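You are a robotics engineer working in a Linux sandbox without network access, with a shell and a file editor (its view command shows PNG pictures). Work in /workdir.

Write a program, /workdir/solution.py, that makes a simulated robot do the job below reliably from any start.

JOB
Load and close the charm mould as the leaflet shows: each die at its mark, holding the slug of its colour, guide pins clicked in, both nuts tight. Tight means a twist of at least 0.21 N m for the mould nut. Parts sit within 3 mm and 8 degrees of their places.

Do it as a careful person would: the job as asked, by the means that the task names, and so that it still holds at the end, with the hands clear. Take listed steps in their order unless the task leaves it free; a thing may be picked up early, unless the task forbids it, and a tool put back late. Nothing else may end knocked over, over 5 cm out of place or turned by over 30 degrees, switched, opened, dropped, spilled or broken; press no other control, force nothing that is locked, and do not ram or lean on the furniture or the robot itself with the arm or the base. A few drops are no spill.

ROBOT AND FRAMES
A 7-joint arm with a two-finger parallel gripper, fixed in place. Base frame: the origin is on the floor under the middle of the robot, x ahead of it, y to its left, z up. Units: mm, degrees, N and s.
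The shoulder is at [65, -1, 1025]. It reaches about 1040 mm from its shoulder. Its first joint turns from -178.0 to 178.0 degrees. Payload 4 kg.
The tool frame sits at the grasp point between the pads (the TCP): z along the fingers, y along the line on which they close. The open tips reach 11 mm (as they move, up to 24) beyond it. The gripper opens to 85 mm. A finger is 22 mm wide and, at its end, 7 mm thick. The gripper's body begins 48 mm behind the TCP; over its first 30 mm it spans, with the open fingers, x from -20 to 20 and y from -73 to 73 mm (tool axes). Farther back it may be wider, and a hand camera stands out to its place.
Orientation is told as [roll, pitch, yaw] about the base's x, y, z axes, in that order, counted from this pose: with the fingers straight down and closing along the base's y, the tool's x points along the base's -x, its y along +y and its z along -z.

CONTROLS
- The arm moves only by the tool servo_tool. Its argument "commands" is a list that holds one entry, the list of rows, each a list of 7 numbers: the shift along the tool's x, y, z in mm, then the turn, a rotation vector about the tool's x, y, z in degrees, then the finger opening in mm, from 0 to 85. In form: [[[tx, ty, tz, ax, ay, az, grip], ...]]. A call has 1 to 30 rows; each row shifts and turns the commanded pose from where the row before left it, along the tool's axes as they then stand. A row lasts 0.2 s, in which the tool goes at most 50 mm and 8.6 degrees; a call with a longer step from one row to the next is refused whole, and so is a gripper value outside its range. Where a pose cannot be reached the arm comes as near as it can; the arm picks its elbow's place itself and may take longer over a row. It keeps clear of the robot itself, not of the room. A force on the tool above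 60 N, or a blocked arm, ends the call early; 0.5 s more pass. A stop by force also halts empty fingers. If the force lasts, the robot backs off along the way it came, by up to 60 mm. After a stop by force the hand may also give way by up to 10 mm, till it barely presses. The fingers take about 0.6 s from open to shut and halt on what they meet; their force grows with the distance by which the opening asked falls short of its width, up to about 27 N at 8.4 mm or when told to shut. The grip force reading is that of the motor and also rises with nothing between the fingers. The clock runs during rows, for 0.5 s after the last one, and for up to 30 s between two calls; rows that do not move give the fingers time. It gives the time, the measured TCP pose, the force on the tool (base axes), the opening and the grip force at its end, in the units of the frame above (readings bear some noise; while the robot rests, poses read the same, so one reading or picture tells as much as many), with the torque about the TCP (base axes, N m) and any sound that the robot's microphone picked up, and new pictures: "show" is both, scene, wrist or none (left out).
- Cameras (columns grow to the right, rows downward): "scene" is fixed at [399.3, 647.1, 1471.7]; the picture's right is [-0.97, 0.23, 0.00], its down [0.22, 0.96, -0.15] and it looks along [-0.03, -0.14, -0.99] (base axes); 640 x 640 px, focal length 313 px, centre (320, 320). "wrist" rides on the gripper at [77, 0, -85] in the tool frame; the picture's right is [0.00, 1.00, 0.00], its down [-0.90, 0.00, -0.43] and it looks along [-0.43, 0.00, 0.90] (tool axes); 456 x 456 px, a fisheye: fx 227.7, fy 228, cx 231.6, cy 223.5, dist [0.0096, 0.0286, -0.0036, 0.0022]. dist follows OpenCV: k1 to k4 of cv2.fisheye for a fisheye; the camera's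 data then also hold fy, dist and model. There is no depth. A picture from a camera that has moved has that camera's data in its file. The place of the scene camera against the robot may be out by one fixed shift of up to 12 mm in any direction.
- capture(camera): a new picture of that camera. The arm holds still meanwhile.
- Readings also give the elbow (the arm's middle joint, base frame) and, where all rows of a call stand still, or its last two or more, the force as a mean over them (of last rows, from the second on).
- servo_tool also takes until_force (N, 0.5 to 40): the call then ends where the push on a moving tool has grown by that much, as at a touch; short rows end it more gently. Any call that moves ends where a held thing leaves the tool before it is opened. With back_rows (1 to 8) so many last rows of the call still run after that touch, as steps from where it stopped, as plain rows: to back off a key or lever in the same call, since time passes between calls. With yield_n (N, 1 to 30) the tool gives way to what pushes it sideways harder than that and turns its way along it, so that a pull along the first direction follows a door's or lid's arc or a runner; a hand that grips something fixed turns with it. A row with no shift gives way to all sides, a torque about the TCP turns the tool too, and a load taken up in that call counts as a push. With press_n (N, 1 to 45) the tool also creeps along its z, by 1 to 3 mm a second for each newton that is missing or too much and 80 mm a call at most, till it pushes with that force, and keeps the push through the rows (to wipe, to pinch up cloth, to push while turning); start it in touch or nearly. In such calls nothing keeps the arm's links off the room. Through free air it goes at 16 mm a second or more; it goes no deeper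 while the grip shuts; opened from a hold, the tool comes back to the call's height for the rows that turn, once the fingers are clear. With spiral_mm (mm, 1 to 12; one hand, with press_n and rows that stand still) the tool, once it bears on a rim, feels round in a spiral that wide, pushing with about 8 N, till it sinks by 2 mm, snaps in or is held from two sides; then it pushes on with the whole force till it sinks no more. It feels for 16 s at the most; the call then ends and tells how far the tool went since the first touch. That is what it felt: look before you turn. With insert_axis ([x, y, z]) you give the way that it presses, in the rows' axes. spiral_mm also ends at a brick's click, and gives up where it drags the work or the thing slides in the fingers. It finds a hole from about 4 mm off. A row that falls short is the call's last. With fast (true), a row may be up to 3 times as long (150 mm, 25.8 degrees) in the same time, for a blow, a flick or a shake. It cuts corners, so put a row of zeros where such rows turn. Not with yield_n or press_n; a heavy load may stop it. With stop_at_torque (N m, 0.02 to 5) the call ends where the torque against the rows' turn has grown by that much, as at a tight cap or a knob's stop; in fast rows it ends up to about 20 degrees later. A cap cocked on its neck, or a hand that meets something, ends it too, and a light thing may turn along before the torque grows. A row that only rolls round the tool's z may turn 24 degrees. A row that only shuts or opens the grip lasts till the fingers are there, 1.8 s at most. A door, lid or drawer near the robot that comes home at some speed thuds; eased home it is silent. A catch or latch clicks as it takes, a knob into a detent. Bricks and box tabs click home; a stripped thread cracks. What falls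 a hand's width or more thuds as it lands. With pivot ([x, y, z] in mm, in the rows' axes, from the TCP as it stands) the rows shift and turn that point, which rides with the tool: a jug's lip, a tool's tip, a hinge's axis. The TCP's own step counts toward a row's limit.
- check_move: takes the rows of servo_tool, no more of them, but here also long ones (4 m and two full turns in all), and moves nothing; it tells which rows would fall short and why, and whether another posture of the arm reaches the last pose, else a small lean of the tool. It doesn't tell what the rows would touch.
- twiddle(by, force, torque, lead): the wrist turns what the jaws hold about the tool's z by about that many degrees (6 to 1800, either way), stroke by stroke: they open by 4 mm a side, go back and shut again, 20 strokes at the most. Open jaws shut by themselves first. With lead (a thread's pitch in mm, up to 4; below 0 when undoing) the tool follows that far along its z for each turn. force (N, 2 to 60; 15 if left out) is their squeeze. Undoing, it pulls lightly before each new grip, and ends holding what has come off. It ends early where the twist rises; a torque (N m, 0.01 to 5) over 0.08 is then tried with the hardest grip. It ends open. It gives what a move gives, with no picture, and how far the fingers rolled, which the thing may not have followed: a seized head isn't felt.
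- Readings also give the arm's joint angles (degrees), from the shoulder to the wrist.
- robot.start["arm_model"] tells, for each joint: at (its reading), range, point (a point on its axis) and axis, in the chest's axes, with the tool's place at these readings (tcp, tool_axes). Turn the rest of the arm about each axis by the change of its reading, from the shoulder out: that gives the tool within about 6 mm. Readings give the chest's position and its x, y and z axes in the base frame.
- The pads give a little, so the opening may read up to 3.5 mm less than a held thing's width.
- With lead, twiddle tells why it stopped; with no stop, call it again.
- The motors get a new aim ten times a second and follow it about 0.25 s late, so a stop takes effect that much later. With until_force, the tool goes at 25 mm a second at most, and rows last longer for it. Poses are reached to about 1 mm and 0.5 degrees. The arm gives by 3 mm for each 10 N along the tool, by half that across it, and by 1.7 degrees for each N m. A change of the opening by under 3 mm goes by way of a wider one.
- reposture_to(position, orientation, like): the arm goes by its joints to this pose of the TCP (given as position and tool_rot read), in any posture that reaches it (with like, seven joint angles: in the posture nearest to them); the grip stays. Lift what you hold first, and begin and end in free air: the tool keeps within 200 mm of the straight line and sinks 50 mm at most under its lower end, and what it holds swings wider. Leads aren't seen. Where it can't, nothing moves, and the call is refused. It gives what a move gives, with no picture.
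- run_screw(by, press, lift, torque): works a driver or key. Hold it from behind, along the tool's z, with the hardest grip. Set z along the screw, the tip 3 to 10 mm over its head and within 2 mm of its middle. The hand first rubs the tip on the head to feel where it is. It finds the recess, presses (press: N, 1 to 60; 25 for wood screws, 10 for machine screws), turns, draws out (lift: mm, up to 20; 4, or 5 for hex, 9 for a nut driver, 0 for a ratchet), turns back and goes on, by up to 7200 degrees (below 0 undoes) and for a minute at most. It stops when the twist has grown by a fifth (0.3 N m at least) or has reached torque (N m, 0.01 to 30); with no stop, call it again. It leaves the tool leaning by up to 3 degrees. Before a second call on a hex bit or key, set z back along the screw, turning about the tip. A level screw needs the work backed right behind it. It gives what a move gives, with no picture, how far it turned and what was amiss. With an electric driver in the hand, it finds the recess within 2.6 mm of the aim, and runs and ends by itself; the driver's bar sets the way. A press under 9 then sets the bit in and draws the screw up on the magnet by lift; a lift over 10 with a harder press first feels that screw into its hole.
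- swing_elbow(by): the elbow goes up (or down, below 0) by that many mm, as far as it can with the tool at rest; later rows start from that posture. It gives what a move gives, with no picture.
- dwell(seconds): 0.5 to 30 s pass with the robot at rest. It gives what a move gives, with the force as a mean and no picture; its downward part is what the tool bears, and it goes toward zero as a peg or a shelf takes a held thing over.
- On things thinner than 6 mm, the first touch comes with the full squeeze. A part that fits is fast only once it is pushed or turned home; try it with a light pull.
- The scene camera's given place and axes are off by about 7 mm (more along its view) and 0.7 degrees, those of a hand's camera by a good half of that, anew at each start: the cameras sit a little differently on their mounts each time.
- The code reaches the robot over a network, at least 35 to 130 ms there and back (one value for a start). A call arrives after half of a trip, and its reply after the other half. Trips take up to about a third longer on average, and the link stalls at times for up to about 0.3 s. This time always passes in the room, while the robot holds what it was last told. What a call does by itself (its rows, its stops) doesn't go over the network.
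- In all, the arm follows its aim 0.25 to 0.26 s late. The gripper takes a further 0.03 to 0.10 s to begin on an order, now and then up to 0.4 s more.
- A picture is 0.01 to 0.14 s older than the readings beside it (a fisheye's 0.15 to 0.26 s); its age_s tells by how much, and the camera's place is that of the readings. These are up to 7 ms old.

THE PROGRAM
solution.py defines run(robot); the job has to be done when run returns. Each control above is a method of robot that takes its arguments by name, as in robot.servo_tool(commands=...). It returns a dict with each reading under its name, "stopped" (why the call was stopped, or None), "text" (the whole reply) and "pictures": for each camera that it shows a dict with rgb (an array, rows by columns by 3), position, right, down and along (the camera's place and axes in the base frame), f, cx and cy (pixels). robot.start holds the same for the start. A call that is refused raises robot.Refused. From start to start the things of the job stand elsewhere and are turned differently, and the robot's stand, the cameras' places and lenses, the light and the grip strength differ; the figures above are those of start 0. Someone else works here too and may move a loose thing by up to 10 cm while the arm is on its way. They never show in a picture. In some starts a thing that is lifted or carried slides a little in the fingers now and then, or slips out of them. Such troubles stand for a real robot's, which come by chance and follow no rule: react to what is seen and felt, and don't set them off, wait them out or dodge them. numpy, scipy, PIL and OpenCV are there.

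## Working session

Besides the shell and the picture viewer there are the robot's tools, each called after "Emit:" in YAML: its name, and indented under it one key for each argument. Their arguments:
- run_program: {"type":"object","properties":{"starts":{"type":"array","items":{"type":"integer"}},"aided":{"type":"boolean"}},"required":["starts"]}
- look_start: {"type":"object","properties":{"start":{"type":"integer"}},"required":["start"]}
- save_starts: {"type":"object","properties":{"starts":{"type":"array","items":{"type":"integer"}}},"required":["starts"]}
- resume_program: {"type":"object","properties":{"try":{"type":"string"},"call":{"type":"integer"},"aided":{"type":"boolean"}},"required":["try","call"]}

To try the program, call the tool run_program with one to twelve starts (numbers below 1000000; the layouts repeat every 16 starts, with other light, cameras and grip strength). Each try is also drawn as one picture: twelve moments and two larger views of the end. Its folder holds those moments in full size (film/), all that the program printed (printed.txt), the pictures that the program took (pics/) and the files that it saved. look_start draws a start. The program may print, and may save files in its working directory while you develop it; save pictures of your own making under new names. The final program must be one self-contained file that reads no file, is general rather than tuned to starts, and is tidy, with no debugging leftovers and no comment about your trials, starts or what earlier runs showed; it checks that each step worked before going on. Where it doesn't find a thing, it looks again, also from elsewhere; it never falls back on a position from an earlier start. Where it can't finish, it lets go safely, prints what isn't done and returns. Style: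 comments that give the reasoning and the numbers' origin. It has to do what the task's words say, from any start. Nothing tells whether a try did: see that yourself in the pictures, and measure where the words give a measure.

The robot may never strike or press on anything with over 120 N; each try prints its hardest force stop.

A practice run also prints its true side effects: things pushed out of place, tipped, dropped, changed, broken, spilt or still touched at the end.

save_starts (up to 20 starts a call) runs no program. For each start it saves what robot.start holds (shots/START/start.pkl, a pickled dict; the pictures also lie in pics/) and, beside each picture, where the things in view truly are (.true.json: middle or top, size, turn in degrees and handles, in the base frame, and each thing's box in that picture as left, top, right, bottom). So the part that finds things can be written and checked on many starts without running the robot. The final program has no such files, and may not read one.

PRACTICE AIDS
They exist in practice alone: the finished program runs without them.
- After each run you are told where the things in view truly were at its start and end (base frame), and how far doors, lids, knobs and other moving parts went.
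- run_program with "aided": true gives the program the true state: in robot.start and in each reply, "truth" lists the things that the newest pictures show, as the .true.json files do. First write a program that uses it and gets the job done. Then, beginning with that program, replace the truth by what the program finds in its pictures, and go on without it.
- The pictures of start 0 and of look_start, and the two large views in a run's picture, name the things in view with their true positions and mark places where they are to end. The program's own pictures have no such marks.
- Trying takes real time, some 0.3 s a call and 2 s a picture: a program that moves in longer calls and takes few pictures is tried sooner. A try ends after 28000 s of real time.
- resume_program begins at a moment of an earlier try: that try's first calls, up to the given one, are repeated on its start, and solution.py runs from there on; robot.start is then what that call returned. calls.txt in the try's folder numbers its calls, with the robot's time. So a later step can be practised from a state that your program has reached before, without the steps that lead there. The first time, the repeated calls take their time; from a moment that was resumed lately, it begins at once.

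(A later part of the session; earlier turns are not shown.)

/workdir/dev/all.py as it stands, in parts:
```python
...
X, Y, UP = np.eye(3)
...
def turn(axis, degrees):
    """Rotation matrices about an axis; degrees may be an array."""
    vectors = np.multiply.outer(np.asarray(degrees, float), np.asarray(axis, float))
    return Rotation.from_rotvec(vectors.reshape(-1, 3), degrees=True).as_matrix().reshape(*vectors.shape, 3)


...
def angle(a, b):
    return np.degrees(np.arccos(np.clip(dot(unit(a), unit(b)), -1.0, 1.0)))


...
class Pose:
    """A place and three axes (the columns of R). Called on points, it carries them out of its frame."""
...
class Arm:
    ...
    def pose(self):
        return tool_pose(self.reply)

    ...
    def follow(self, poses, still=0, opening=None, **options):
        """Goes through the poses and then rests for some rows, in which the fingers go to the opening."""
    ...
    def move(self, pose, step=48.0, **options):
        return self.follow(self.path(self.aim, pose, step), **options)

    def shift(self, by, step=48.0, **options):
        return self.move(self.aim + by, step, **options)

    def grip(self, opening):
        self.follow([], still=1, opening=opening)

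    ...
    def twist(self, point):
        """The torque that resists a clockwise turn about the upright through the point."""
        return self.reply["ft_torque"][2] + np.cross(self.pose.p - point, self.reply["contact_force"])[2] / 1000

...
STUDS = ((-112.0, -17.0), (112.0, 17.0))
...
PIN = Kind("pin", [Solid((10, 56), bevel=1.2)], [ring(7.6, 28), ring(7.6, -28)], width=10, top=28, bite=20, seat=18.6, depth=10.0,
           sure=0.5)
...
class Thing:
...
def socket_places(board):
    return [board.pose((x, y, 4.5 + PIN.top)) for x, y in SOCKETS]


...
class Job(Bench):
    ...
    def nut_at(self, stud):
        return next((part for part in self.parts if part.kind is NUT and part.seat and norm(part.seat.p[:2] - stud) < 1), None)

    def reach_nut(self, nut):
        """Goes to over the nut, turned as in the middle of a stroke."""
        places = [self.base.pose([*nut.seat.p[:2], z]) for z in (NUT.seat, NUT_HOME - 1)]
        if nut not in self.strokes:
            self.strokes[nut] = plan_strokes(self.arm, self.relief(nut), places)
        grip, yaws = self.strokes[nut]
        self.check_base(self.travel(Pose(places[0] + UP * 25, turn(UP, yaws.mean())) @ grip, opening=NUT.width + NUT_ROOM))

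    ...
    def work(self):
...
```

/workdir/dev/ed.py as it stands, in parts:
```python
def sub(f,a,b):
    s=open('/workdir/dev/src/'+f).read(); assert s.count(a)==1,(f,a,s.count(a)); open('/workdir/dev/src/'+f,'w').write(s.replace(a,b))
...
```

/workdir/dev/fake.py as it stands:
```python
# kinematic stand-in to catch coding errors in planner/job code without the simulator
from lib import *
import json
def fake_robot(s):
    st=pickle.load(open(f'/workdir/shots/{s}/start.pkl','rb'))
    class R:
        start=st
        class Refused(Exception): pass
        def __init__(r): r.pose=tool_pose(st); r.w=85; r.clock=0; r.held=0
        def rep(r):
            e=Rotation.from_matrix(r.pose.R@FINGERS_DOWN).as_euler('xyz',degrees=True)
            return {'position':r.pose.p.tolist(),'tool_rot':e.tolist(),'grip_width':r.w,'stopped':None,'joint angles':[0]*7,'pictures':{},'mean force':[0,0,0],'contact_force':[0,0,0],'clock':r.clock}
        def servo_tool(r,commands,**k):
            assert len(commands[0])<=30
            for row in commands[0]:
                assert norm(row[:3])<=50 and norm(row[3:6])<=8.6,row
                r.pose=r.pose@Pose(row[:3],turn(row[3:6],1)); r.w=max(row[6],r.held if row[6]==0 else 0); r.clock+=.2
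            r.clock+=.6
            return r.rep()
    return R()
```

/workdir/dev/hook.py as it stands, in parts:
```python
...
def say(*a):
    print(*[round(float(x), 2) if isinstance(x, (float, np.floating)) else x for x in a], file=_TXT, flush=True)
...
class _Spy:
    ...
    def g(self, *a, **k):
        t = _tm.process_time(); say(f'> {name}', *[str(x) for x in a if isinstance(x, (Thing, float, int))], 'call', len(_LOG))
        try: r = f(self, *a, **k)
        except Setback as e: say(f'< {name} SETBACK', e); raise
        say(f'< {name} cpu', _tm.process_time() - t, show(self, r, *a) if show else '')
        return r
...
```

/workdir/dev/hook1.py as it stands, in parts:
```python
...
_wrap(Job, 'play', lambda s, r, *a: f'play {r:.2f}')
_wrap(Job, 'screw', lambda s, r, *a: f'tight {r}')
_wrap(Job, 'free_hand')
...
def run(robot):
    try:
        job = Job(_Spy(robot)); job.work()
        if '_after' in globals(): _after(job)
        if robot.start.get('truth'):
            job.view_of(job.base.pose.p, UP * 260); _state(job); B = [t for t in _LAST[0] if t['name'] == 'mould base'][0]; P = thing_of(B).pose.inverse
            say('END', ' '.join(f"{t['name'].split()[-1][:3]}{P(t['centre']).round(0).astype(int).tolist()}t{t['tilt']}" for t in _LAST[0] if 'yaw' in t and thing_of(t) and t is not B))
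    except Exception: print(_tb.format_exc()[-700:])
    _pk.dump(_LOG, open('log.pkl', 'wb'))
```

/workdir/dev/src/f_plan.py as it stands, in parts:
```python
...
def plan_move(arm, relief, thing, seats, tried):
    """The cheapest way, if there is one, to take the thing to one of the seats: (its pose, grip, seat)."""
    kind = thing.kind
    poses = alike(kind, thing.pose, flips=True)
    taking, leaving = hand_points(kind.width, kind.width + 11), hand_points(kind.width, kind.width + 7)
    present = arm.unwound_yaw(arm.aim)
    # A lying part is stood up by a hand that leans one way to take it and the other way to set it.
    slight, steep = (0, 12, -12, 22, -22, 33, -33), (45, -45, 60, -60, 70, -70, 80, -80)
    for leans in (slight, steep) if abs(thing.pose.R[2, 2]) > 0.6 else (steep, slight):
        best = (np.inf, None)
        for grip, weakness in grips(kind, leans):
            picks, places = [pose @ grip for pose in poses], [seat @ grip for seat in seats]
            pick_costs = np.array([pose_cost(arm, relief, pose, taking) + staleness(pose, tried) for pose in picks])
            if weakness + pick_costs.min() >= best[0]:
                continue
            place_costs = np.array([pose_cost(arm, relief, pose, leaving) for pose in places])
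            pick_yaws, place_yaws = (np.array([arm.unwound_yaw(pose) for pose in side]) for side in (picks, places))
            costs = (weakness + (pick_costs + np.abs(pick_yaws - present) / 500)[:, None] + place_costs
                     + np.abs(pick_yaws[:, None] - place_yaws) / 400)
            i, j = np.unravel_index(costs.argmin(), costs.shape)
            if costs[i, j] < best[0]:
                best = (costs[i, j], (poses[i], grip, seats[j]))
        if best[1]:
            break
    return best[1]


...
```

```bash
cd /workdir/dev; python - <<'E'
from ed import *
sub('f_plan.py','(45, -45, 60, -60, 70, -70, 80, -80)','(45, -45, 57, -57, 68, -68)')
sub('../hook1.py','''        if '_after' in globals(): _after(job)
''','')
sub('../hook1.py','''    except Exception: print(_tb''','''        if '_after' in globals(): _after(job)
    except Exception: print(_tb''')
sub('../hook1.py',"lambda s, r, *a: f'tight {r}')","lambda s, r, *a: f'{a[1]:.0f}>{r if r is None else round(r)}')\n_wrap(Job, 'put_down')")
E
cat > hook3.py <<'E'
FAULTS = {14: {('pin', 2): 0.25}, 11: {('slug', 2): 0.6, ('collar', 1): 0.4, ('nut', 1): 0.4}, 1: {('die', 3): 0.4, ('plate', 1): 0.3}}
def _after(job):
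    arm = job.arm
    for stud in STUDS:
        nut = job.nut_at(stud)
        if not nut: continue
        job.reach_nut(nut); grip, yaws = job.strokes[nut]; c = job.base.pose(nut.seat.p)
        hold = lambda a: Pose(c, turn(UP, yaws.mean() - a)) @ grip
        arm.move(hold(0) + UP * 14, still=1); arm.move(hold(0), until_force=6); arm.grip(0); o = []
        for a in (2, 4, 6, 8, 10, 12, 14, 16):
            arm.follow([hold(a)], still=1); o.append(round(arm.twist(c), 2))
            if o[-1] > 0.3: break
        say('PROBE', ' '.join(map(str, o)), 'w', arm.width); print('probe', ' '.join(map(str, o)))
        arm.grip(38); arm.shift(UP * 30)
E
./build.sh hook.py hook1.py hook2.py hook3.py; cat g5.py | head -30; python g5.py 6 2>&1 | tail -15
```

```text
from fake import *
import lib
for s in map(int,sys.argv[1:]):
    r=fake_robot(s); j=Job(r)
    T=json.load(open(f'/workdir/shots/{s}/pics/000_scene.true.json'))['things']; TT=[t for t in map(thing_of,T) if t]
    j.base=[t for t in TT if t.kind is BASE][0]; j.parts=[t for t in TT if t.kind is not BASE]; j.table=780.; j.base.marks=COLOURS
    for t,c in zip([t for t in TT if t.kind is SLUG],COLOURS): t.colour=c
    pl=[t for t in TT if t.kind is PLATE][0]; R=turn(UP,-45); c=pl.pose.p-R@[-45,60,0]; c[2]=784.5; j.board=Thing(BOARD,Pose(c,R))
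    lib.View=lambda reply,m:type('V',(),dict(tool=tool_pose(reply),camera=tool_pose(reply),project=lambda s,p:p[:,:2]))()
    def ff(t,*a,**k): t.score=1; return 1
    lib.fit=ff; out=[]
    f0=Job.fetch; 
    def fetch(t,seat):
        r.held=t.kind.width; t0=time.time(); o=f0(j,t,seat); out.append(f'{t.kind.name[:3]} l{angle(j.arm.aim.R[:,2],-UP):.0f} {time.time()-t0:.0f}s'); return o
    j.fetch=fetch
    def lower(goal): j.arm.move(goal); j.arm.heard='snap'; return 0
    j.lower=lower
    j.survey=lambda a:None; j.take_stock=lambda *a:None
    p0=j.play
    def play(n,g,y): z=n.seat.p[2]; p0(n,g,y); n.seat.p[2]=z; out.append(f'STROKE l{angle(g.R[:,2],-UP):.0f} {np.ptp(y)}'); return 0
    j.play=play; s0=j.screw; j.screw=lambda *a,**k:s0(*a,**k) or True
    j.work(); print(s,round(r.clock),' | '.join(out))
Setback: the pin is not to be seen.
Setback: the pin is not to be seen.
Setback: the pin is not to be seen.
Setback: the pin is not to be seen.
Setback: the pin is not to be seen.
Setback: the pin is not to be seen.
Setback: the pin is not to be seen.
Not done: a pin, a plate, a collar, a collar, a nut, a nut, tightening the nuts.
6 156 die l0 0s | die l0 0s | die l0 0s | die l0 0s | slu l0 2s | slu l0 2s | slu l0 2s | slu l12 1s | pin l0 2s
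```

```bash
cd /workdir/dev; python - <<'E'
s=open('g5.py').read()
s=s[:s.index("    p0=j.play")]+'''    j.parts=[t for t in j.parts if t.kind is not PIN]+[Thing(PIN,Pose(p)) for p in socket_places(j.board)]
    p0=j.play; cnt=[0]
    def play(n):
        z=n.seat.p[2]; p0(n); n.seat.p[2]=z; g,y=j.strokes[n]; out.append(f'STROKE l{angle(g.R[:,2],-UP):.0f} {np.ptp(y)}'); cnt[0]+=1; return 3 if cnt[0]==3 else 0
    j.play=play; s0=j.screw
    def screw(n,d):
        s0(n,d); out.append(f'scr{d:.0f}'); return 10 if d==135 else None
    j.screw=screw
    j.work(); print(s,round(r.clock),' | '.join(out))
'''
open('g5.py','w').write(s)
E
python g5.py 2 6 9 2>&1 | tail -15
```

```text
  File "/workdir/dev/g5.py", line 25, in screw
    s0(n,d); out.append(f'scr{d:.0f}'); return 10 if d==135 else None
    ~~^^^^^
  File "/workdir/dev/all.py", line 1488, in screw
    if not arm.follow(arc(0, span), fast=fast, stop_at_torque=0.22 if way > 0 else 2.0):
           ~~~~~~~~~~^^^^^^^^^^^^^^^^^^^^^^^^^^^^^^^^^^^^^^^^^^^^^^^^^^^^^^^^^^^^^^^^^^
  File "/workdir/dev/all.py", line 182, in follow
    self.reply = self.robot.servo_tool(commands=[[[float(v) for v in row] for row in rows[k:k + 30]]],
                 ~~~~~~~~~~~~~~~~~~~~~^^^^^^^^^^^^^^^^^^^^^^^^^^^^^^^^^^^^^^^^^^^^^^^^^^^^^^^^^^^^^^^^
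                                       show=show if k + 30 >= len(rows) else "none", **options)
                                       ^^^^^^^^^^^^^^^^^^^^^^^^^^^^^^^^^^^^^^^^^^^^^^^^^^^^^^^^
  File "/workdir/dev/fake.py", line 16, in servo_tool
    assert norm(row[:3])<=50 and norm(row[3:6])<=8.6,row
           ^^^^^^^^^^^^^^^^^^^^^^^^^^^^^^^^^^^^^^^^^
AssertionError: [0.0, 0.0, 0.078125, 0.0, 0.0, 22.499999999999993, 0.0]
```

```bash
cd /workdir/dev; sed -i 's/assert norm(row\[:3\])<=50 and norm(row\[3:6\])<=8.6,row/assert norm(row[:3])<=50 and norm(row[3:6])<=(25.8 if k.get("fast") else 8.6),row/' fake.py; sed -n 8,18p fake.py; python g5.py 2 6 9 2>&1 | tail -15
```

```text
        class Refused(Exception): pass
        def __init__(r): r.pose=tool_pose(st); r.w=85; r.clock=0; r.held=0
        def rep(r):
            e=Rotation.from_matrix(r.pose.R@FINGERS_DOWN).as_euler('xyz',degrees=True)
            return {'position':r.pose.p.tolist(),'tool_rot':e.tolist(),'grip_width':r.w,'stopped':None,'joint angles':[0]*7,'pictures':{},'mean force':[0,0,0],'contact_force':[0,0,0],'clock':r.clock}
        def servo_tool(r,commands,**k):
            assert len(commands[0])<=30
            for row in commands[0]:
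                assert norm(row[:3])<=50 and norm(row[3:6])<=(25.8 if k.get("fast") else 8.6),row
                r.pose=r.pose@Pose(row[:3],turn(row[3:6],1)); r.w=max(row[6],r.held if row[6]==0 else 0); r.clock+=.2
            r.clock+=.6
2 725 die l22 1s | die l12 1s | die l0 0s | die l0 0s | slu l22 2s | slu l12 1s | slu l12 1s | slu l0 1s | pin l22 1s | pin l0 2s | pla l12 0s | col l22 2s | col l0 1s | nut l22 2s | scr1757 | STROKE l30 90.0 | nut l0 1s | scr1757 | STROKE l0 225.0 | scr135 | scr135 | STROKE l0 225.0 | STROKE l30 90.0 | scr-173 | scr-317 | STROKE l30 90.0 | STROKE l0 225.0 | scr135 | scr135 | STROKE l0 225.0 | STROKE l30 90.0
6 671 die l0 0s | die l0 0s | die l0 0s | die l0 0s | slu l0 1s | slu l0 1s | slu l0 1s | slu l12 1s | pin l0 1s | pin l12 1s | pla l0 0s | col l0 1s | col l12 1s | nut l0 1s | scr1757 | STROKE l0 225.0 | nut l12 1s | scr1757 | STROKE l22 135.0 | scr135 | scr135 | STROKE l0 225.0 | STROKE l22 135.0 | scr-173 | scr-317 | STROKE l22 135.0 | STROKE l0 225.0 | scr135 | scr135 | STROKE l0 225.0 | STROKE l22 135.0
9 713 die l22 0s | die l12 0s | die l12 0s | die l0 0s | slu l22 1s | slu l12 2s | slu l12 1s | slu l0 1s | pin l22 1s | pin l0 1s | pla l12 0s | col l22 2s | col l0 1s | nut l22 2s | scr1757 | STROKE l30 90.0 | nut l0 1s | scr1757 | STROKE l0 225.0 | scr135 | scr135 | STROKE l0 225.0 | STROKE l30 90.0 | scr-173 | scr-317 | STROKE l30 90.0 | STROKE l0 225.0 | scr135 | scr135 | STROKE l0 225.0 | STROKE l30 90.0
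```

Emit:
run_program:
  starts: [81,82,86,89,91,94]
  aided: true

```text
start 81: the program ran to its end; ended at 1122 s after 569 calls; force stops 0; side effects: none; picture: runs/015_start81/film.png
truly, at the start (base frame, mm): mould base middle [285.0, 592.0, 822.0], turned 39.0 degrees; heart die middle [320.0, 252.0, 791.0], turned -172.0 degrees; plastic slug middle [351.0, 380.0, 796.0], turned -45.0 degrees; star die middle [249.0, 350.0, 797.0], turned 42.0 degrees; plastic slug middle [438.0, 296.0, 796.0], turned 70.0 degrees; flower die middle [414.0, 238.0, 800.0], turned -45.0 degrees; plastic slug middle [305.0, 441.0, 796.0], turned 71.0 degrees; butterfly die middle [317.0, 332.0, 800.0], turned 56.0 degrees; plastic slug middle [387.0, 344.0, 796.0], turned -45.0 degrees; pressure plate middle [449.0, 392.0, 814.0], turned -45.0 degrees; steel collar middle [114.0, 500.0, 785.0], turned -122.0 degrees; steel collar middle [543.0, 259.0, 794.0], turned 130.0 degrees; guide pin middle [590.0, 265.0, 817.0], turned -45.0 degrees; mould nut middle [462.0, 209.0, 794.0], turned 43.0 degrees; guide pin middle [552.0, 226.0, 817.0], turned -45.0 degrees; mould nut middle [449.0, 144.0, 785.0], turned -113.0 degrees
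truly, at the end (base frame, mm): mould base middle [295.0, 590.0, 822.0], turned 35.0 degrees; pressure plate middle [295.0, 591.0, 844.0], turned 35.0 degrees; mould nut middle [377.0, 668.0, 853.0], turned 128.0 degrees; flower charm middle [450.0, 730.0, 816.0], turned -44.0 degrees; flower charm middle [434.0, 745.0, 817.0], turned -47.0 degrees; freeform charm middle [443.0, 735.0, 809.0], turned -45.0 degrees; flower charm middle [426.0, 766.0, 816.0], turned -59.0 degrees; freeform charm middle [432.0, 758.0, 809.0], turned -45.0 degrees; flower charm middle [471.0, 726.0, 809.0], turned -44.0 degrees; freeform charm middle [448.0, 763.0, 816.0], turned -36.0 degrees; pebble charm middle [463.0, 744.0, 808.0], turned -45.0 degrees; rose charm middle [460.0, 623.0, 785.0], turned -45.0 degrees; butterfly charm middle [448.0, 751.0, 801.0], turned -45.0 degrees; flower charm middle [475.0, 739.0, 801.0], turned -45.0 degrees; heart charm middle [433.0, 788.0, 816.0], turned -45.0 degrees; flower charm middle [494.0, 728.0, 812.0], turned -41.0 degrees
Setback: the blue die slipped out.
Setback: the plate slipped out.
probe -0.01 0.07 0.02 -0.04 -0.08 -0.09 0.01 0.29
probe 0.2 0.27 0.38

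start 82: the program ran to its end; ended at 1292 s after 743 calls; force stops 0; side effects: none; picture: runs/015_start82/film.png
truly, at the start (base frame, mm): mould base middle [205.0, 693.0, 822.0], turned -136.0 degrees; heart die middle [440.0, 354.0, 800.0], turned -45.0 degrees; plastic slug middle [415.0, 466.0, 796.0], turned 139.0 degrees; star die middle [337.0, 452.0, 800.0], turned -57.0 degrees; plastic slug middle [496.0, 366.0, 796.0], turned -94.0 degrees; flower die middle [455.0, 253.0, 791.0], turned 35.0 degrees; plastic slug middle [384.0, 488.0, 796.0], turned -45.0 degrees; butterfly die middle [382.0, 421.0, 800.0], turned 141.0 degrees; plastic slug middle [458.0, 415.0, 796.0], turned -45.0 degrees; pressure plate middle [520.0, 463.0, 814.0], turned -45.0 degrees; steel collar middle [359.0, 333.0, 785.0], turned -162.0 degrees; steel collar middle [523.0, 206.0, 785.0], turned -16.0 degrees; guide pin middle [661.0, 336.0, 817.0], turned -45.0 degrees; mould nut middle [522.0, 289.0, 794.0], turned 0.0 degrees; guide pin middle [622.0, 297.0, 817.0], turned -45.0 degrees; mould nut middle [597.0, 243.0, 794.0], turned 155.0 degrees
truly, at the end (base frame, mm): mould base middle [205.0, 693.0, 822.0], turned -136.0 degrees; pressure plate middle [205.0, 693.0, 844.0], turned -136.0 degrees; guide pin middle [296.0, 754.0, 824.0], turned -46.0 degrees; mould nut middle [273.0, 783.0, 852.0], turned -73.0 degrees; guide pin middle [114.0, 632.0, 824.0], turned -46.0 degrees; mould nut middle [136.0, 603.0, 852.0], turned 111.0 degrees; bottle top middle [285.0, 849.0, 791.0], turned -22.0 degrees; bottle top middle [258.0, 876.0, 791.0], turned -45.0 degrees; leaflet middle [-29.0, 888.0, 913.0], turned -41.0 degrees; bottle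 top middle [310.0, 875.0, 791.0], turned 24.0 degrees; steel cap dish middle [297.0, 888.0, 789.0], turned -45.0 degrees; bottle top middle [283.0, 902.0, 791.0], turned 1.0 degrees; bottle top middle [336.0, 900.0, 791.0], turned 70.0 degrees; bottle top middle [309.0, 927.0, 791.0], turned 47.0 degrees; rose charm middle [530.0, 694.0, 785.0], turned -45.0 degrees; heat press dial middle [153.0, 1025.0, 813.0], turned to 0.0 degrees (shut 0.0, open 220.0)
truly, parts that move: heat press dial turns from 0 (shut) to 220 (open) degrees: 0 at the start, 0 to 0 on the way, 0 at the end
slid yellow slug [-0.  -0.  -3.1] err[ 0.4 -0.4 -0.4] tilt 0/0
Setback: the pin does not click in.
slid plate [ 0.3 -0.5 -2.2] err[-0.2  0.2 -0.2] tilt 0/0 yaw0.2
Setback: the nut slipped out.
probe 0.39
probe 0.16 0.18 0.16 0.06 0.07 0.05 -0.05 0.03

start 86: the program ran to its end; ended at 737 s after 310 calls; force stops 0; side effects: none; picture: runs/015_start86/film.png
truly, at the start (base frame, mm): mould base middle [286.0, 619.0, 822.0], turned 11.0 degrees; heart die middle [358.0, 280.0, 791.0], turned -26.0 degrees; plastic slug middle [386.0, 416.0, 796.0], turned -45.0 degrees; star die middle [314.0, 409.0, 800.0], turned -45.0 degrees; plastic slug middle [459.0, 342.0, 796.0], turned -45.0 degrees; flower die middle [421.0, 236.0, 796.0], turned -24.0 degrees; plastic slug middle [331.0, 454.0, 796.0], turned 47.0 degrees; butterfly die middle [305.0, 340.0, 791.0], turned 47.0 degrees; plastic slug middle [423.0, 379.0, 796.0], turned -45.0 degrees; pressure plate middle [484.0, 428.0, 814.0], turned -45.0 degrees; steel collar middle [575.0, 294.0, 794.0], turned 40.0 degrees; steel collar middle [634.0, 353.0, 789.0], turned 124.0 degrees; guide pin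 middle [626.0, 301.0, 817.0], turned -45.0 degrees; mould nut middle [496.0, 232.0, 794.0], turned -45.0 degrees; guide pin middle [587.0, 262.0, 817.0], turned -45.0 degrees; mould nut middle [484.0, 158.0, 785.0], turned -175.0 degrees
truly, at the end (base frame, mm): mould base middle [286.0, 619.0, 822.0], turned 11.0 degrees; star die middle [263.0, 615.0, 808.0], turned -79.0 degrees; flower die middle [310.0, 624.0, 808.0], turned 11.0 degrees; pressure plate middle [285.0, 620.0, 844.0], turned 11.0 degrees; steel collar middle [179.0, 582.0, 842.0], turned 35.0 degrees; steel collar middle [421.0, 406.0, 798.0], turned -30.0 degrees; guide pin middle [396.0, 620.0, 825.0], turned -49.0 degrees; mould nut middle [496.0, 232.0, 794.0], turned -45.0 degrees; guide pin middle [176.0, 619.0, 824.0], turned -34.0 degrees; mould nut middle [484.0, 158.0, 785.0], turned -175.0 degrees; rose charm middle [495.0, 658.0, 785.0], turned -45.0 degrees; heart charm middle [523.0, 610.0, 785.0], turned -45.0 degrees; flower charm middle [485.0, 766.0, 816.0], turned -44.0 degrees; flower charm middle [470.0, 781.0, 817.0], turned -47.0 degrees; freeform charm middle [478.0, 771.0, 809.0], turned -45.0 degrees; star charm middle [551.0, 653.0, 784.0], turned -45.0 degrees
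Setback: the collar had to be set aside first.
Setback: the collar had to be set aside first.
Setback: the arm was stopped: out of reach.
Setback: the arm was stopped: out of reach.
Setback: the arm was stopped: out of reach.
Setback: the arm was stopped: out of reach.
Setback: the arm was stopped: out of reach.
Not done: a collar, a nut, a nut, tightening the nuts.

start 89: the program ran to its end; ended at 1241 s after 579 calls; force stops 0; side effects: none; picture: runs/015_start89/film.png
truly, at the start (base frame, mm): mould base middle [284.0, 680.0, 822.0], turned -157.0 degrees; heart die middle [380.0, 366.0, 798.0], turned -9.0 degrees; plastic slug middle [399.0, 494.0, 796.0], turned 89.0 degrees; star die middle [290.0, 482.0, 800.0], turned 66.0 degrees; plastic slug middle [459.0, 413.0, 796.0], turned -45.0 degrees; flower die middle [400.0, 306.0, 791.0], turned 44.0 degrees; plastic slug middle [349.0, 523.0, 796.0], turned -45.0 degrees; butterfly die middle [359.0, 434.0, 800.0], turned -45.0 degrees; plastic slug middle [419.0, 425.0, 796.0], turned -151.0 degrees; pressure plate middle [484.0, 499.0, 814.0], turned -45.0 degrees; steel collar middle [444.0, 273.0, 785.0], turned -134.0 degrees; steel collar middle [464.0, 231.0, 785.0], turned 37.0 degrees; guide pin middle [626.0, 371.0, 817.0], turned -45.0 degrees; mould nut middle [496.0, 303.0, 794.0], turned -45.0 degrees; guide pin middle [587.0, 333.0, 817.0], turned -45.0 degrees; mould nut middle [537.0, 262.0, 794.0], turned -45.0 degrees
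truly, at the end (base frame, mm): mould base middle [287.0, 681.0, 822.0], turned -157.0 degrees; pressure plate middle [286.0, 682.0, 849.0], turned -157.0 degrees; mould nut middle [383.0, 740.0, 852.0], turned 162.0 degrees; mould nut middle [537.0, 262.0, 794.0], turned -45.0 degrees; rose charm middle [495.0, 729.0, 785.0], turned -45.0 degrees; flower charm middle [485.0, 836.0, 816.0], turned -44.0 degrees; flower charm middle [469.0, 852.0, 817.0], turned -47.0 degrees; freeform charm middle [478.0, 841.0, 809.0], turned -45.0 degrees; flower charm middle [461.0, 872.0, 816.0], turned -59.0 degrees; freeform charm middle [467.0, 864.0, 809.0], turned -45.0 degrees; flower charm middle [506.0, 833.0, 809.0], turned -44.0 degrees; freeform charm middle [483.0, 869.0, 816.0], turned -36.0 degrees; butterfly charm middle [483.0, 858.0, 801.0], turned -45.0 degrees; pebble charm middle [498.0, 851.0, 808.0], turned -45.0 degrees; heart charm middle [523.0, 680.0, 785.0], turned -45.0 degrees; flower charm middle [510.0, 845.0, 801.0], turned -45.0 degrees
Setback: the nut does not go in.
Setback: the nut does not go in.
Setback: the arm was stopped: out of reach.
Setback: the arm was stopped: out of reach.
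Setback: the arm was stopped: out of reach.
Setback: the arm was stopped: out of reach.
Setback: the arm was stopped: out of reach.
Not done: a nut, tightening the nuts.
probe 0.01 0.02 0.01 -0.0 0.01 0.06 -0.0 0.06

start 91: the program ran to its end; ended at 1075 s after 393 calls; force stops 0; side effects: none; picture: runs/015_start91/film.png
truly, at the start (base frame, mm): mould base middle [162.0, 503.0, 822.0], turned -157.0 degrees; heart die middle [297.0, 219.0, 796.0], turned 113.0 degrees; plastic slug middle [315.0, 345.0, 796.0], turned -45.0 degrees; star die middle [189.0, 315.0, 791.0], turned 2.0 degrees; plastic slug middle [389.0, 272.0, 796.0], turned -45.0 degrees; flower die middle [379.0, 202.0, 800.0], turned -45.0 degrees; plastic slug middle [279.0, 382.0, 796.0], turned -45.0 degrees; butterfly die middle [261.0, 255.0, 796.0], turned 158.0 degrees; plastic slug middle [352.0, 308.0, 796.0], turned -45.0 degrees; pressure plate middle [414.0, 357.0, 814.0], turned -45.0 degrees; steel collar middle [401.0, 127.0, 785.0], turned -138.0 degrees; steel collar middle [567.0, 278.0, 785.0], turned -142.0 degrees; guide pin middle [555.0, 230.0, 817.0], turned -45.0 degrees; mould nut middle [426.0, 161.0, 794.0], turned -45.0 degrees; guide pin middle [516.0, 191.0, 817.0], turned -45.0 degrees; mould nut middle [485.0, 148.0, 794.0], turned 140.0 degrees
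truly, at the end (base frame, mm): mould base middle [162.0, 503.0, 822.0], turned -157.0 degrees; pressure plate middle [162.0, 502.0, 844.0], turned -158.0 degrees; steel collar middle [259.0, 561.0, 842.0], turned -148.0 degrees; steel collar middle [443.0, 520.0, 786.0], turned -43.0 degrees; guide pin middle [270.0, 526.0, 824.0], turned -53.0 degrees; mould nut middle [426.0, 161.0, 794.0], turned -45.0 degrees; guide pin middle [55.0, 479.0, 824.0], turned -52.0 degrees; mould nut middle [485.0, 148.0, 794.0], turned 140.0 degrees; bottle top middle [179.0, 743.0, 791.0], turned -22.0 degrees; bottle top middle [152.0, 770.0, 791.0], turned -45.0 degrees; bottle top middle [204.0, 769.0, 791.0], turned 24.0 degrees; steel cap dish middle [191.0, 782.0, 789.0], turned -45.0 degrees; bottle top middle [177.0, 795.0, 791.0], turned 1.0 degrees; bottle top middle [230.0, 794.0, 791.0], turned 70.0 degrees; bottle top middle [203.0, 821.0, 791.0], turned 47.0 degrees; leaflet middle [-148.0, 794.0, 913.0], turned -43.0 degrees
Setback: the yellow die does not sit in its place.
solution.py:136: RuntimeWarning: invalid value encountered in arccos
  at_shoulder = np.arccos((self.upper ** 2 + span ** 2 - self.fore ** 2) / (2 * self.upper * span))
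solution.py:137: RuntimeWarning: invalid value encountered in arccos
  at_elbow = np.arccos((span ** 2 - self.upper ** 2 - self.fore ** 2) / (2 * self.upper * self.fore))
Setback: the yellow slug slipped out.
Setback: the blue slug slipped out.
Setback: the collar slipped out.
Setback: the collar is not to be seen.
Setback: the collar is not where it was.
Setback: there is no room to grip the collar.
Setback: the collar is not where it was.
Setback: the collar is not to be seen.
Setback: there is no room to grip the collar.
Setback: the collar is not to be seen.
Not done: a collar, a nut, a nut, tightening the nuts.

start 94: the program ran to its end; ended at 929 s after 322 calls; force stops 0; side effects: none; picture: runs/015_start94/film.png
truly, at the start (base frame, mm): mould base middle [236.0, 504.0, 822.0], turned -100.0 degrees; heart die middle [454.0, 233.0, 800.0], turned -120.0 degrees; plastic slug middle [398.0, 348.0, 796.0], turned -44.0 degrees; star die middle [314.0, 360.0, 800.0], turned 121.0 degrees; plastic slug middle [473.0, 276.0, 796.0], turned -44.0 degrees; flower die middle [412.0, 176.0, 791.0], turned -134.0 degrees; plastic slug middle [361.0, 384.0, 796.0], turned -44.0 degrees; butterfly die middle [356.0, 219.0, 791.0], turned 159.0 degrees; plastic slug middle [436.0, 312.0, 796.0], turned -44.0 degrees; pressure plate middle [496.0, 362.0, 814.0], turned -44.0 degrees; steel collar middle [545.0, 207.0, 794.0], turned 100.0 degrees; steel collar middle [585.0, 154.0, 794.0], turned -119.0 degrees; guide pin middle [640.0, 238.0, 817.0], turned -44.0 degrees; mould nut middle [512.0, 166.0, 794.0], turned -44.0 degrees; guide pin middle [602.0, 198.0, 817.0], turned -44.0 degrees; mould nut middle [470.0, 112.0, 785.0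], turned 124.0 degrees
truly, at the end (base frame, mm): mould base middle [236.0, 504.0, 822.0], turned -100.0 degrees; heart die middle [247.0, 575.0, 807.0], turned -100.0 degrees; plastic slug middle [247.0, 575.0, 821.0], turned -47.0 degrees; star die middle [239.0, 528.0, 807.0], turned 80.0 degrees; plastic slug middle [240.0, 529.0, 821.0], turned -38.0 degrees; flower die middle [231.0, 481.0, 807.0], turned -100.0 degrees; plastic slug middle [232.0, 481.0, 821.0], turned -38.0 degrees; butterfly die middle [223.0, 434.0, 807.0], turned 170.0 degrees; plastic slug middle [223.0, 434.0, 821.0], turned -48.0 degrees; pressure plate middle [496.0, 362.0, 814.0], turned -44.0 degrees; steel collar middle [545.0, 207.0, 794.0], turned 100.0 degrees; steel collar middle [585.0, 154.0, 794.0], turned -119.0 degrees; guide pin middle [273.0, 608.0, 824.0], turned -54.0 degrees; mould nut middle [512.0, 166.0, 794.0], turned -44.0 degrees; guide pin middle [197.0, 424.0, 811.0], turned 178.0 degrees; mould nut middle [470.0, 112.0, 785.0], turned 124.0 degrees
Setback: the pin slipped out.
Setback: the pin does not click in.
Setback: the pin is not to be seen.
Setback: the pin is not where it was.
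Setback: the jaws did not close on the pin.
Setback: the pin is not where it was.
Setback: the pin is not where it was.
Not done: a pin, a plate, a collar, a collar, a nut, a nut, tightening the nuts.
```

```bash
cd /workdir/dev; for s in 81 82 89; do echo "== $s"; python dg.py 015_start$s | cut -c1-420; done
```

```text
== 81

 fetch red die @20 lean 0 short 1.2 off 0.4 0.6 0.5
 fetch yellow die @34 lean 14 short 1.2 off 0.8 1.3 1.5
 fetch blue die @47 lean 0
 INJECT die 0.4 
 stock [372.69 374.99 789.51] 0 @56 15
 fetch blue die @69 lean 0 short 0.9 off 0.2 1.2 0.2
 fetch green die @82 lean 0 short 1.1 off 0.4 0.8 0.5
 fetch red slug @95 lean 0 short 1.0 off 0.1 1.1 0.2
 fetch yellow slug @108 lean 0 short 1.2 off 0.9 2.4 0.5
 fetch blue slug @120 lean 0 short 1.1 off 0.4 1.6 0.2
 fetch green slug @134 lean 12 short 1.0 off 0.9 0.5 0.1
 fetch pin @146 lean 1 short 5.7 off 0.5 -0.2 0.9
 fetch pin @160 lean 12 short 4.6 off 0.5 -0.5 0.5
 fetch plate @175 lean 0
 INJECT plate 0.3 
 stock [425.31 421.75 789.51] 0 @183 15
 fetch plate @199 lean 0 short 0.2 off 1.1 -0.4 0.2
 fetch collar @217 lean 0 short 0.7 off 0.6 1.7 0.2
 fetch collar @231 lean 12 short -0.1 off 0.9 0.9 0.2
 fetch nut @246 lean 0 short 0.6 off 0.2 0.6 0.4
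 reach_nut nut @259 lean 0 225 1757>None play 1.73 210>None play 0.63
 fetch nut @335 lean 22 short -0.4 off 0.5 0.5 1.2
 reach_nut nut @350 lean 22 135 1757>None play 1.05
 reach_nut nut @432 lean 22 135 135>None
 reach_nut nut @442 lean 0 225 135>None
 reach_nut nut @452 lean 22 135 135>None
 reach_nut nut @461 lean 0 225 135>None
 reach_nut nut @471 lean 22 135 135>None
 reach_nut nut @490 lean 0 225 135>42
 reach_nut nut @510 lean 22 135 135>27
 reach_nut nut @523 lean 22 135 play -0.45
 reach_nut nut @534 lean 0 225 play -0.17 
END die[-72, 0, 3]t0 die[-24, 1, 3]t0 slu[-25, 1, 17]t0 die[24, 1, 3]t0 die[72, 0, 3]t0 pla[1, 1, 39]t0 col[111, 17, 38]t0 pin[108, -20, 20]t0 nut[-113, -16, 47]t0 pin[-108, 20, 19]t0 nut[112, 17, 48]t0
 reach_nut nut @551 lean 0 225
 reach_nut nut @565 lean 22 135
== 82

 fetch red die @22 lean 22 short 0.8 off 0.6 0.6 0.3
 fetch yellow die @36 lean 12 short 0.6 off 0.2 1.8 0.4
 fetch blue die @50 lean 0 short 0.4 off 0.6 0.4 1.2
 fetch green die @66 lean 0 short 0.4 off 0.2 0.1 0.5
 fetch red slug @80 lean 22 short 0.5 off 0.7 0.3 0.4
 fetch yellow slug @94 lean 12 short -0.2 off 0.4 1.0 0.0
 fetch blue slug @108 lean 12 short 0.5 off 0.8 1.3 0.4
 fetch green slug @122 lean 0 short 0.6 off 0.4 1.1 0.1
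 fetch pin @135 lean 22 short 6.1 push_home pin @149 SETBACK the pin does not click in 
 stock [299.7 759.66 789.78] 0 @156 15 push_home pin @175 off 1.1 -0.0 0.5
 fetch pin @184 lean 1 short 5.9 off 0.0 -0.2 0.1
 fetch plate @199 lean 12 short 0.2 off 1.2 -0.2 0.2
 fetch collar @213 lean 22 short -1.0 off 1.0 1.1 0.4
 fetch collar @228 lean 12 short -0.6 off 0.6 0.5 0.2
 fetch nut @244 lean 22 
 stock [435. 463.31 789.78] 0 @254 15
 fetch nut @270 lean 22 short 0.1 off 1.2 -0.8 0.2
 reach_nut nut @283 lean 22 45 1757>None play 1.45
 fetch nut @493 lean 0 short -0.8 off 0.2 0.1 0.2
 reach_nut nut @509 lean 0 225 1757>None play 0.93
 reach_nut nut @564 lean 22 45 135>None
 reach_nut nut @585 lean 0 225 135>None
 reach_nut nut @594 lean 22 45 135>None
 reach_nut nut @613 lean 0 225 135>None
 reach_nut nut @622 lean 22 45 135>None
 reach_nut nut @641 lean 0 225 135>None
 reach_nut nut @650 lean 22 45 135>64
 reach_nut nut @668 lean 0 225 135>49
 reach_nut nut @691 lean 22 45 135>19
 reach_nut nut @701 lean 22 45 play -0.15
 reach_nut nut @713 lean 0 225 play -0.67 
END die[-71, -1, 2]t0 slu[-71, 0, 16]t0 die[-24, 0, 2]t0 slu[-23, 0, 16]t0 die[24, 0, 2]t0 slu[24, 0, 16]t0 die[72, 0, 2]t0 slu[71, 1, 16]t0 pla[-1, -1, 39]t0 col[-112, -18, 37]t0 col[111, 18, 36]t0 pin[-108, 19, 19]t0 nut[-111, -18, 47]t0 pin[109, -20, 19]t0 nut[112, 17, 47]t0
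 reach_nut nut @729 lean 22 45
 reach_nut nut @736 lean 0 225
== 89

 fetch red die @22 lean 14 short 0.4 off 0.2 0.7 0.5
 fetch yellow die @37 lean 12 short 1.2 off 0.2 1.9 0.8
 fetch blue die @50 lean 12 short 0.8 off 0.3 0.8 0.3
 fetch green die @64 lean 0 short 1.2 off 0.3 0.5 0.4
 fetch red slug @78 lean 22 short 1.2 off 1.0 0.9 0.4
 fetch yellow slug @91 lean 12 short 1.4 off 1.1 1.1 0.3
 fetch blue slug @105 lean 12 short 1.4 off 1.3 0.6 0.6
 fetch green slug @119 lean 0 short 1.3 off 1.2 0.5 0.1
 fetch pin @133 lean 22 short 5.7 off 0.5 -0.6 1.4
 fetch pin @148 lean 1 short 6.4 off 0.2 -0.3 0.1
 fetch plate @162 lean 12 short -0.1 off 0.5 -1.0 0.9
 fetch collar @176 lean 22 short 0.3 off 0.8 0.5 0.4
 fetch collar @190 lean 0 short 0.9 off 0.4 0.4 0.2
 fetch nut @203 lean 22 short 0.7 off 1.3 -1.5 0.1
 reach_nut nut @215 lean 30 90 1757>None play 4.17 912>None play -1.63
 fetch nut @399 lean 0 short 4.7 short 4.1 short 4.2 
 stock [189.87 623.16 790.42] 0 @436 15
 fetch nut @451 lean 0 short 4.3 short 4.4 short 3.9 
 stock [190.34 621.82 790.42] 1 @485 
 stock [324.32 613.96 790.42] 2 @503 
 stock [323.07 613.23 790.42] 3 @521 
 stock [323.09 612.78 790.42] 4 @537 
 stock [323.88 612.54 790.42] 5 @555 
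END die[-72, 0, 3]t0 slu[-71, 0, 17]t0 die[-23, 0, 3]t0 slu[-22, 0, 17]t0 die[25, -1, 3]t0 slu[25, -1, 17]t0 die[73, 0, 3]t0 slu[72, -1, 17]t0 pla[1, -1, 44]t4 col[-111, -17, 36]t3 col[112, 16, 48]t4 pin[-107, 21, 20]t1 nut[-111, -17, 47]t0 pin[109, -20, 19]t1 nut[-66, 483, -11]t0
 reach_nut nut @575 lean 30 90
```

```bash
cd /workdir/dev; ls; wc -l src/*.py; ls ../runs | tail -30
```

```text
all.py
build.sh
c1.py
c2.py
c3.py
c4.py
cam.py
d1.py
d2.py
d3.py
d4.py
d5.py
dg.py
e1.py
ed.py
f1.py
f2.py
f3.py
f4.py
f5.py
f6.py
f7.py
f8.py
f9.py
fake.py
g1.py
g10.py
g2.py
g3.py
g4.py
g5.py
g6.py
g7.py
g8.py
g9.py
h1.py
h2.py
h3.py
h4.py
h5.py
h6.py
h7.py
hook.py
hook1.py
hook2.py
hook3.py
l1.py
lib.py
lm.py
mont.py
o1.txt
o2.txt
pads.pkl
pairs.pkl
src
src_v1
src_v2
v1.py
v2.py
v3.py
v4.py
v5.py
v6.py
x1.py
x2.py
x3.py
x4.py
x5.py
x6.py
x7.py
x8.py
xlib.py
   98 src/a_basics.py
  135 src/b_arm.py
  132 src/c_shapes.py
  201 src/d_vision.py
  223 src/e_search.py
  211 src/f_plan.py
  217 src/g_bench.py
  394 src/h_job.py
 1611 total
011_start21
011_start23
011_start26
011_start28
012_start32
012_start34
012_start35
012_start36
012_start38
012_start40
012_start43
012_start46
013_start48
013_start50
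013_start53
013_start54
013_start56
013_start62
014_start64
014_start66
014_start69
014_start70
014_start72
014_start78
015_start81
015_start82
015_start86
015_start89
015_start91
015_start94
```

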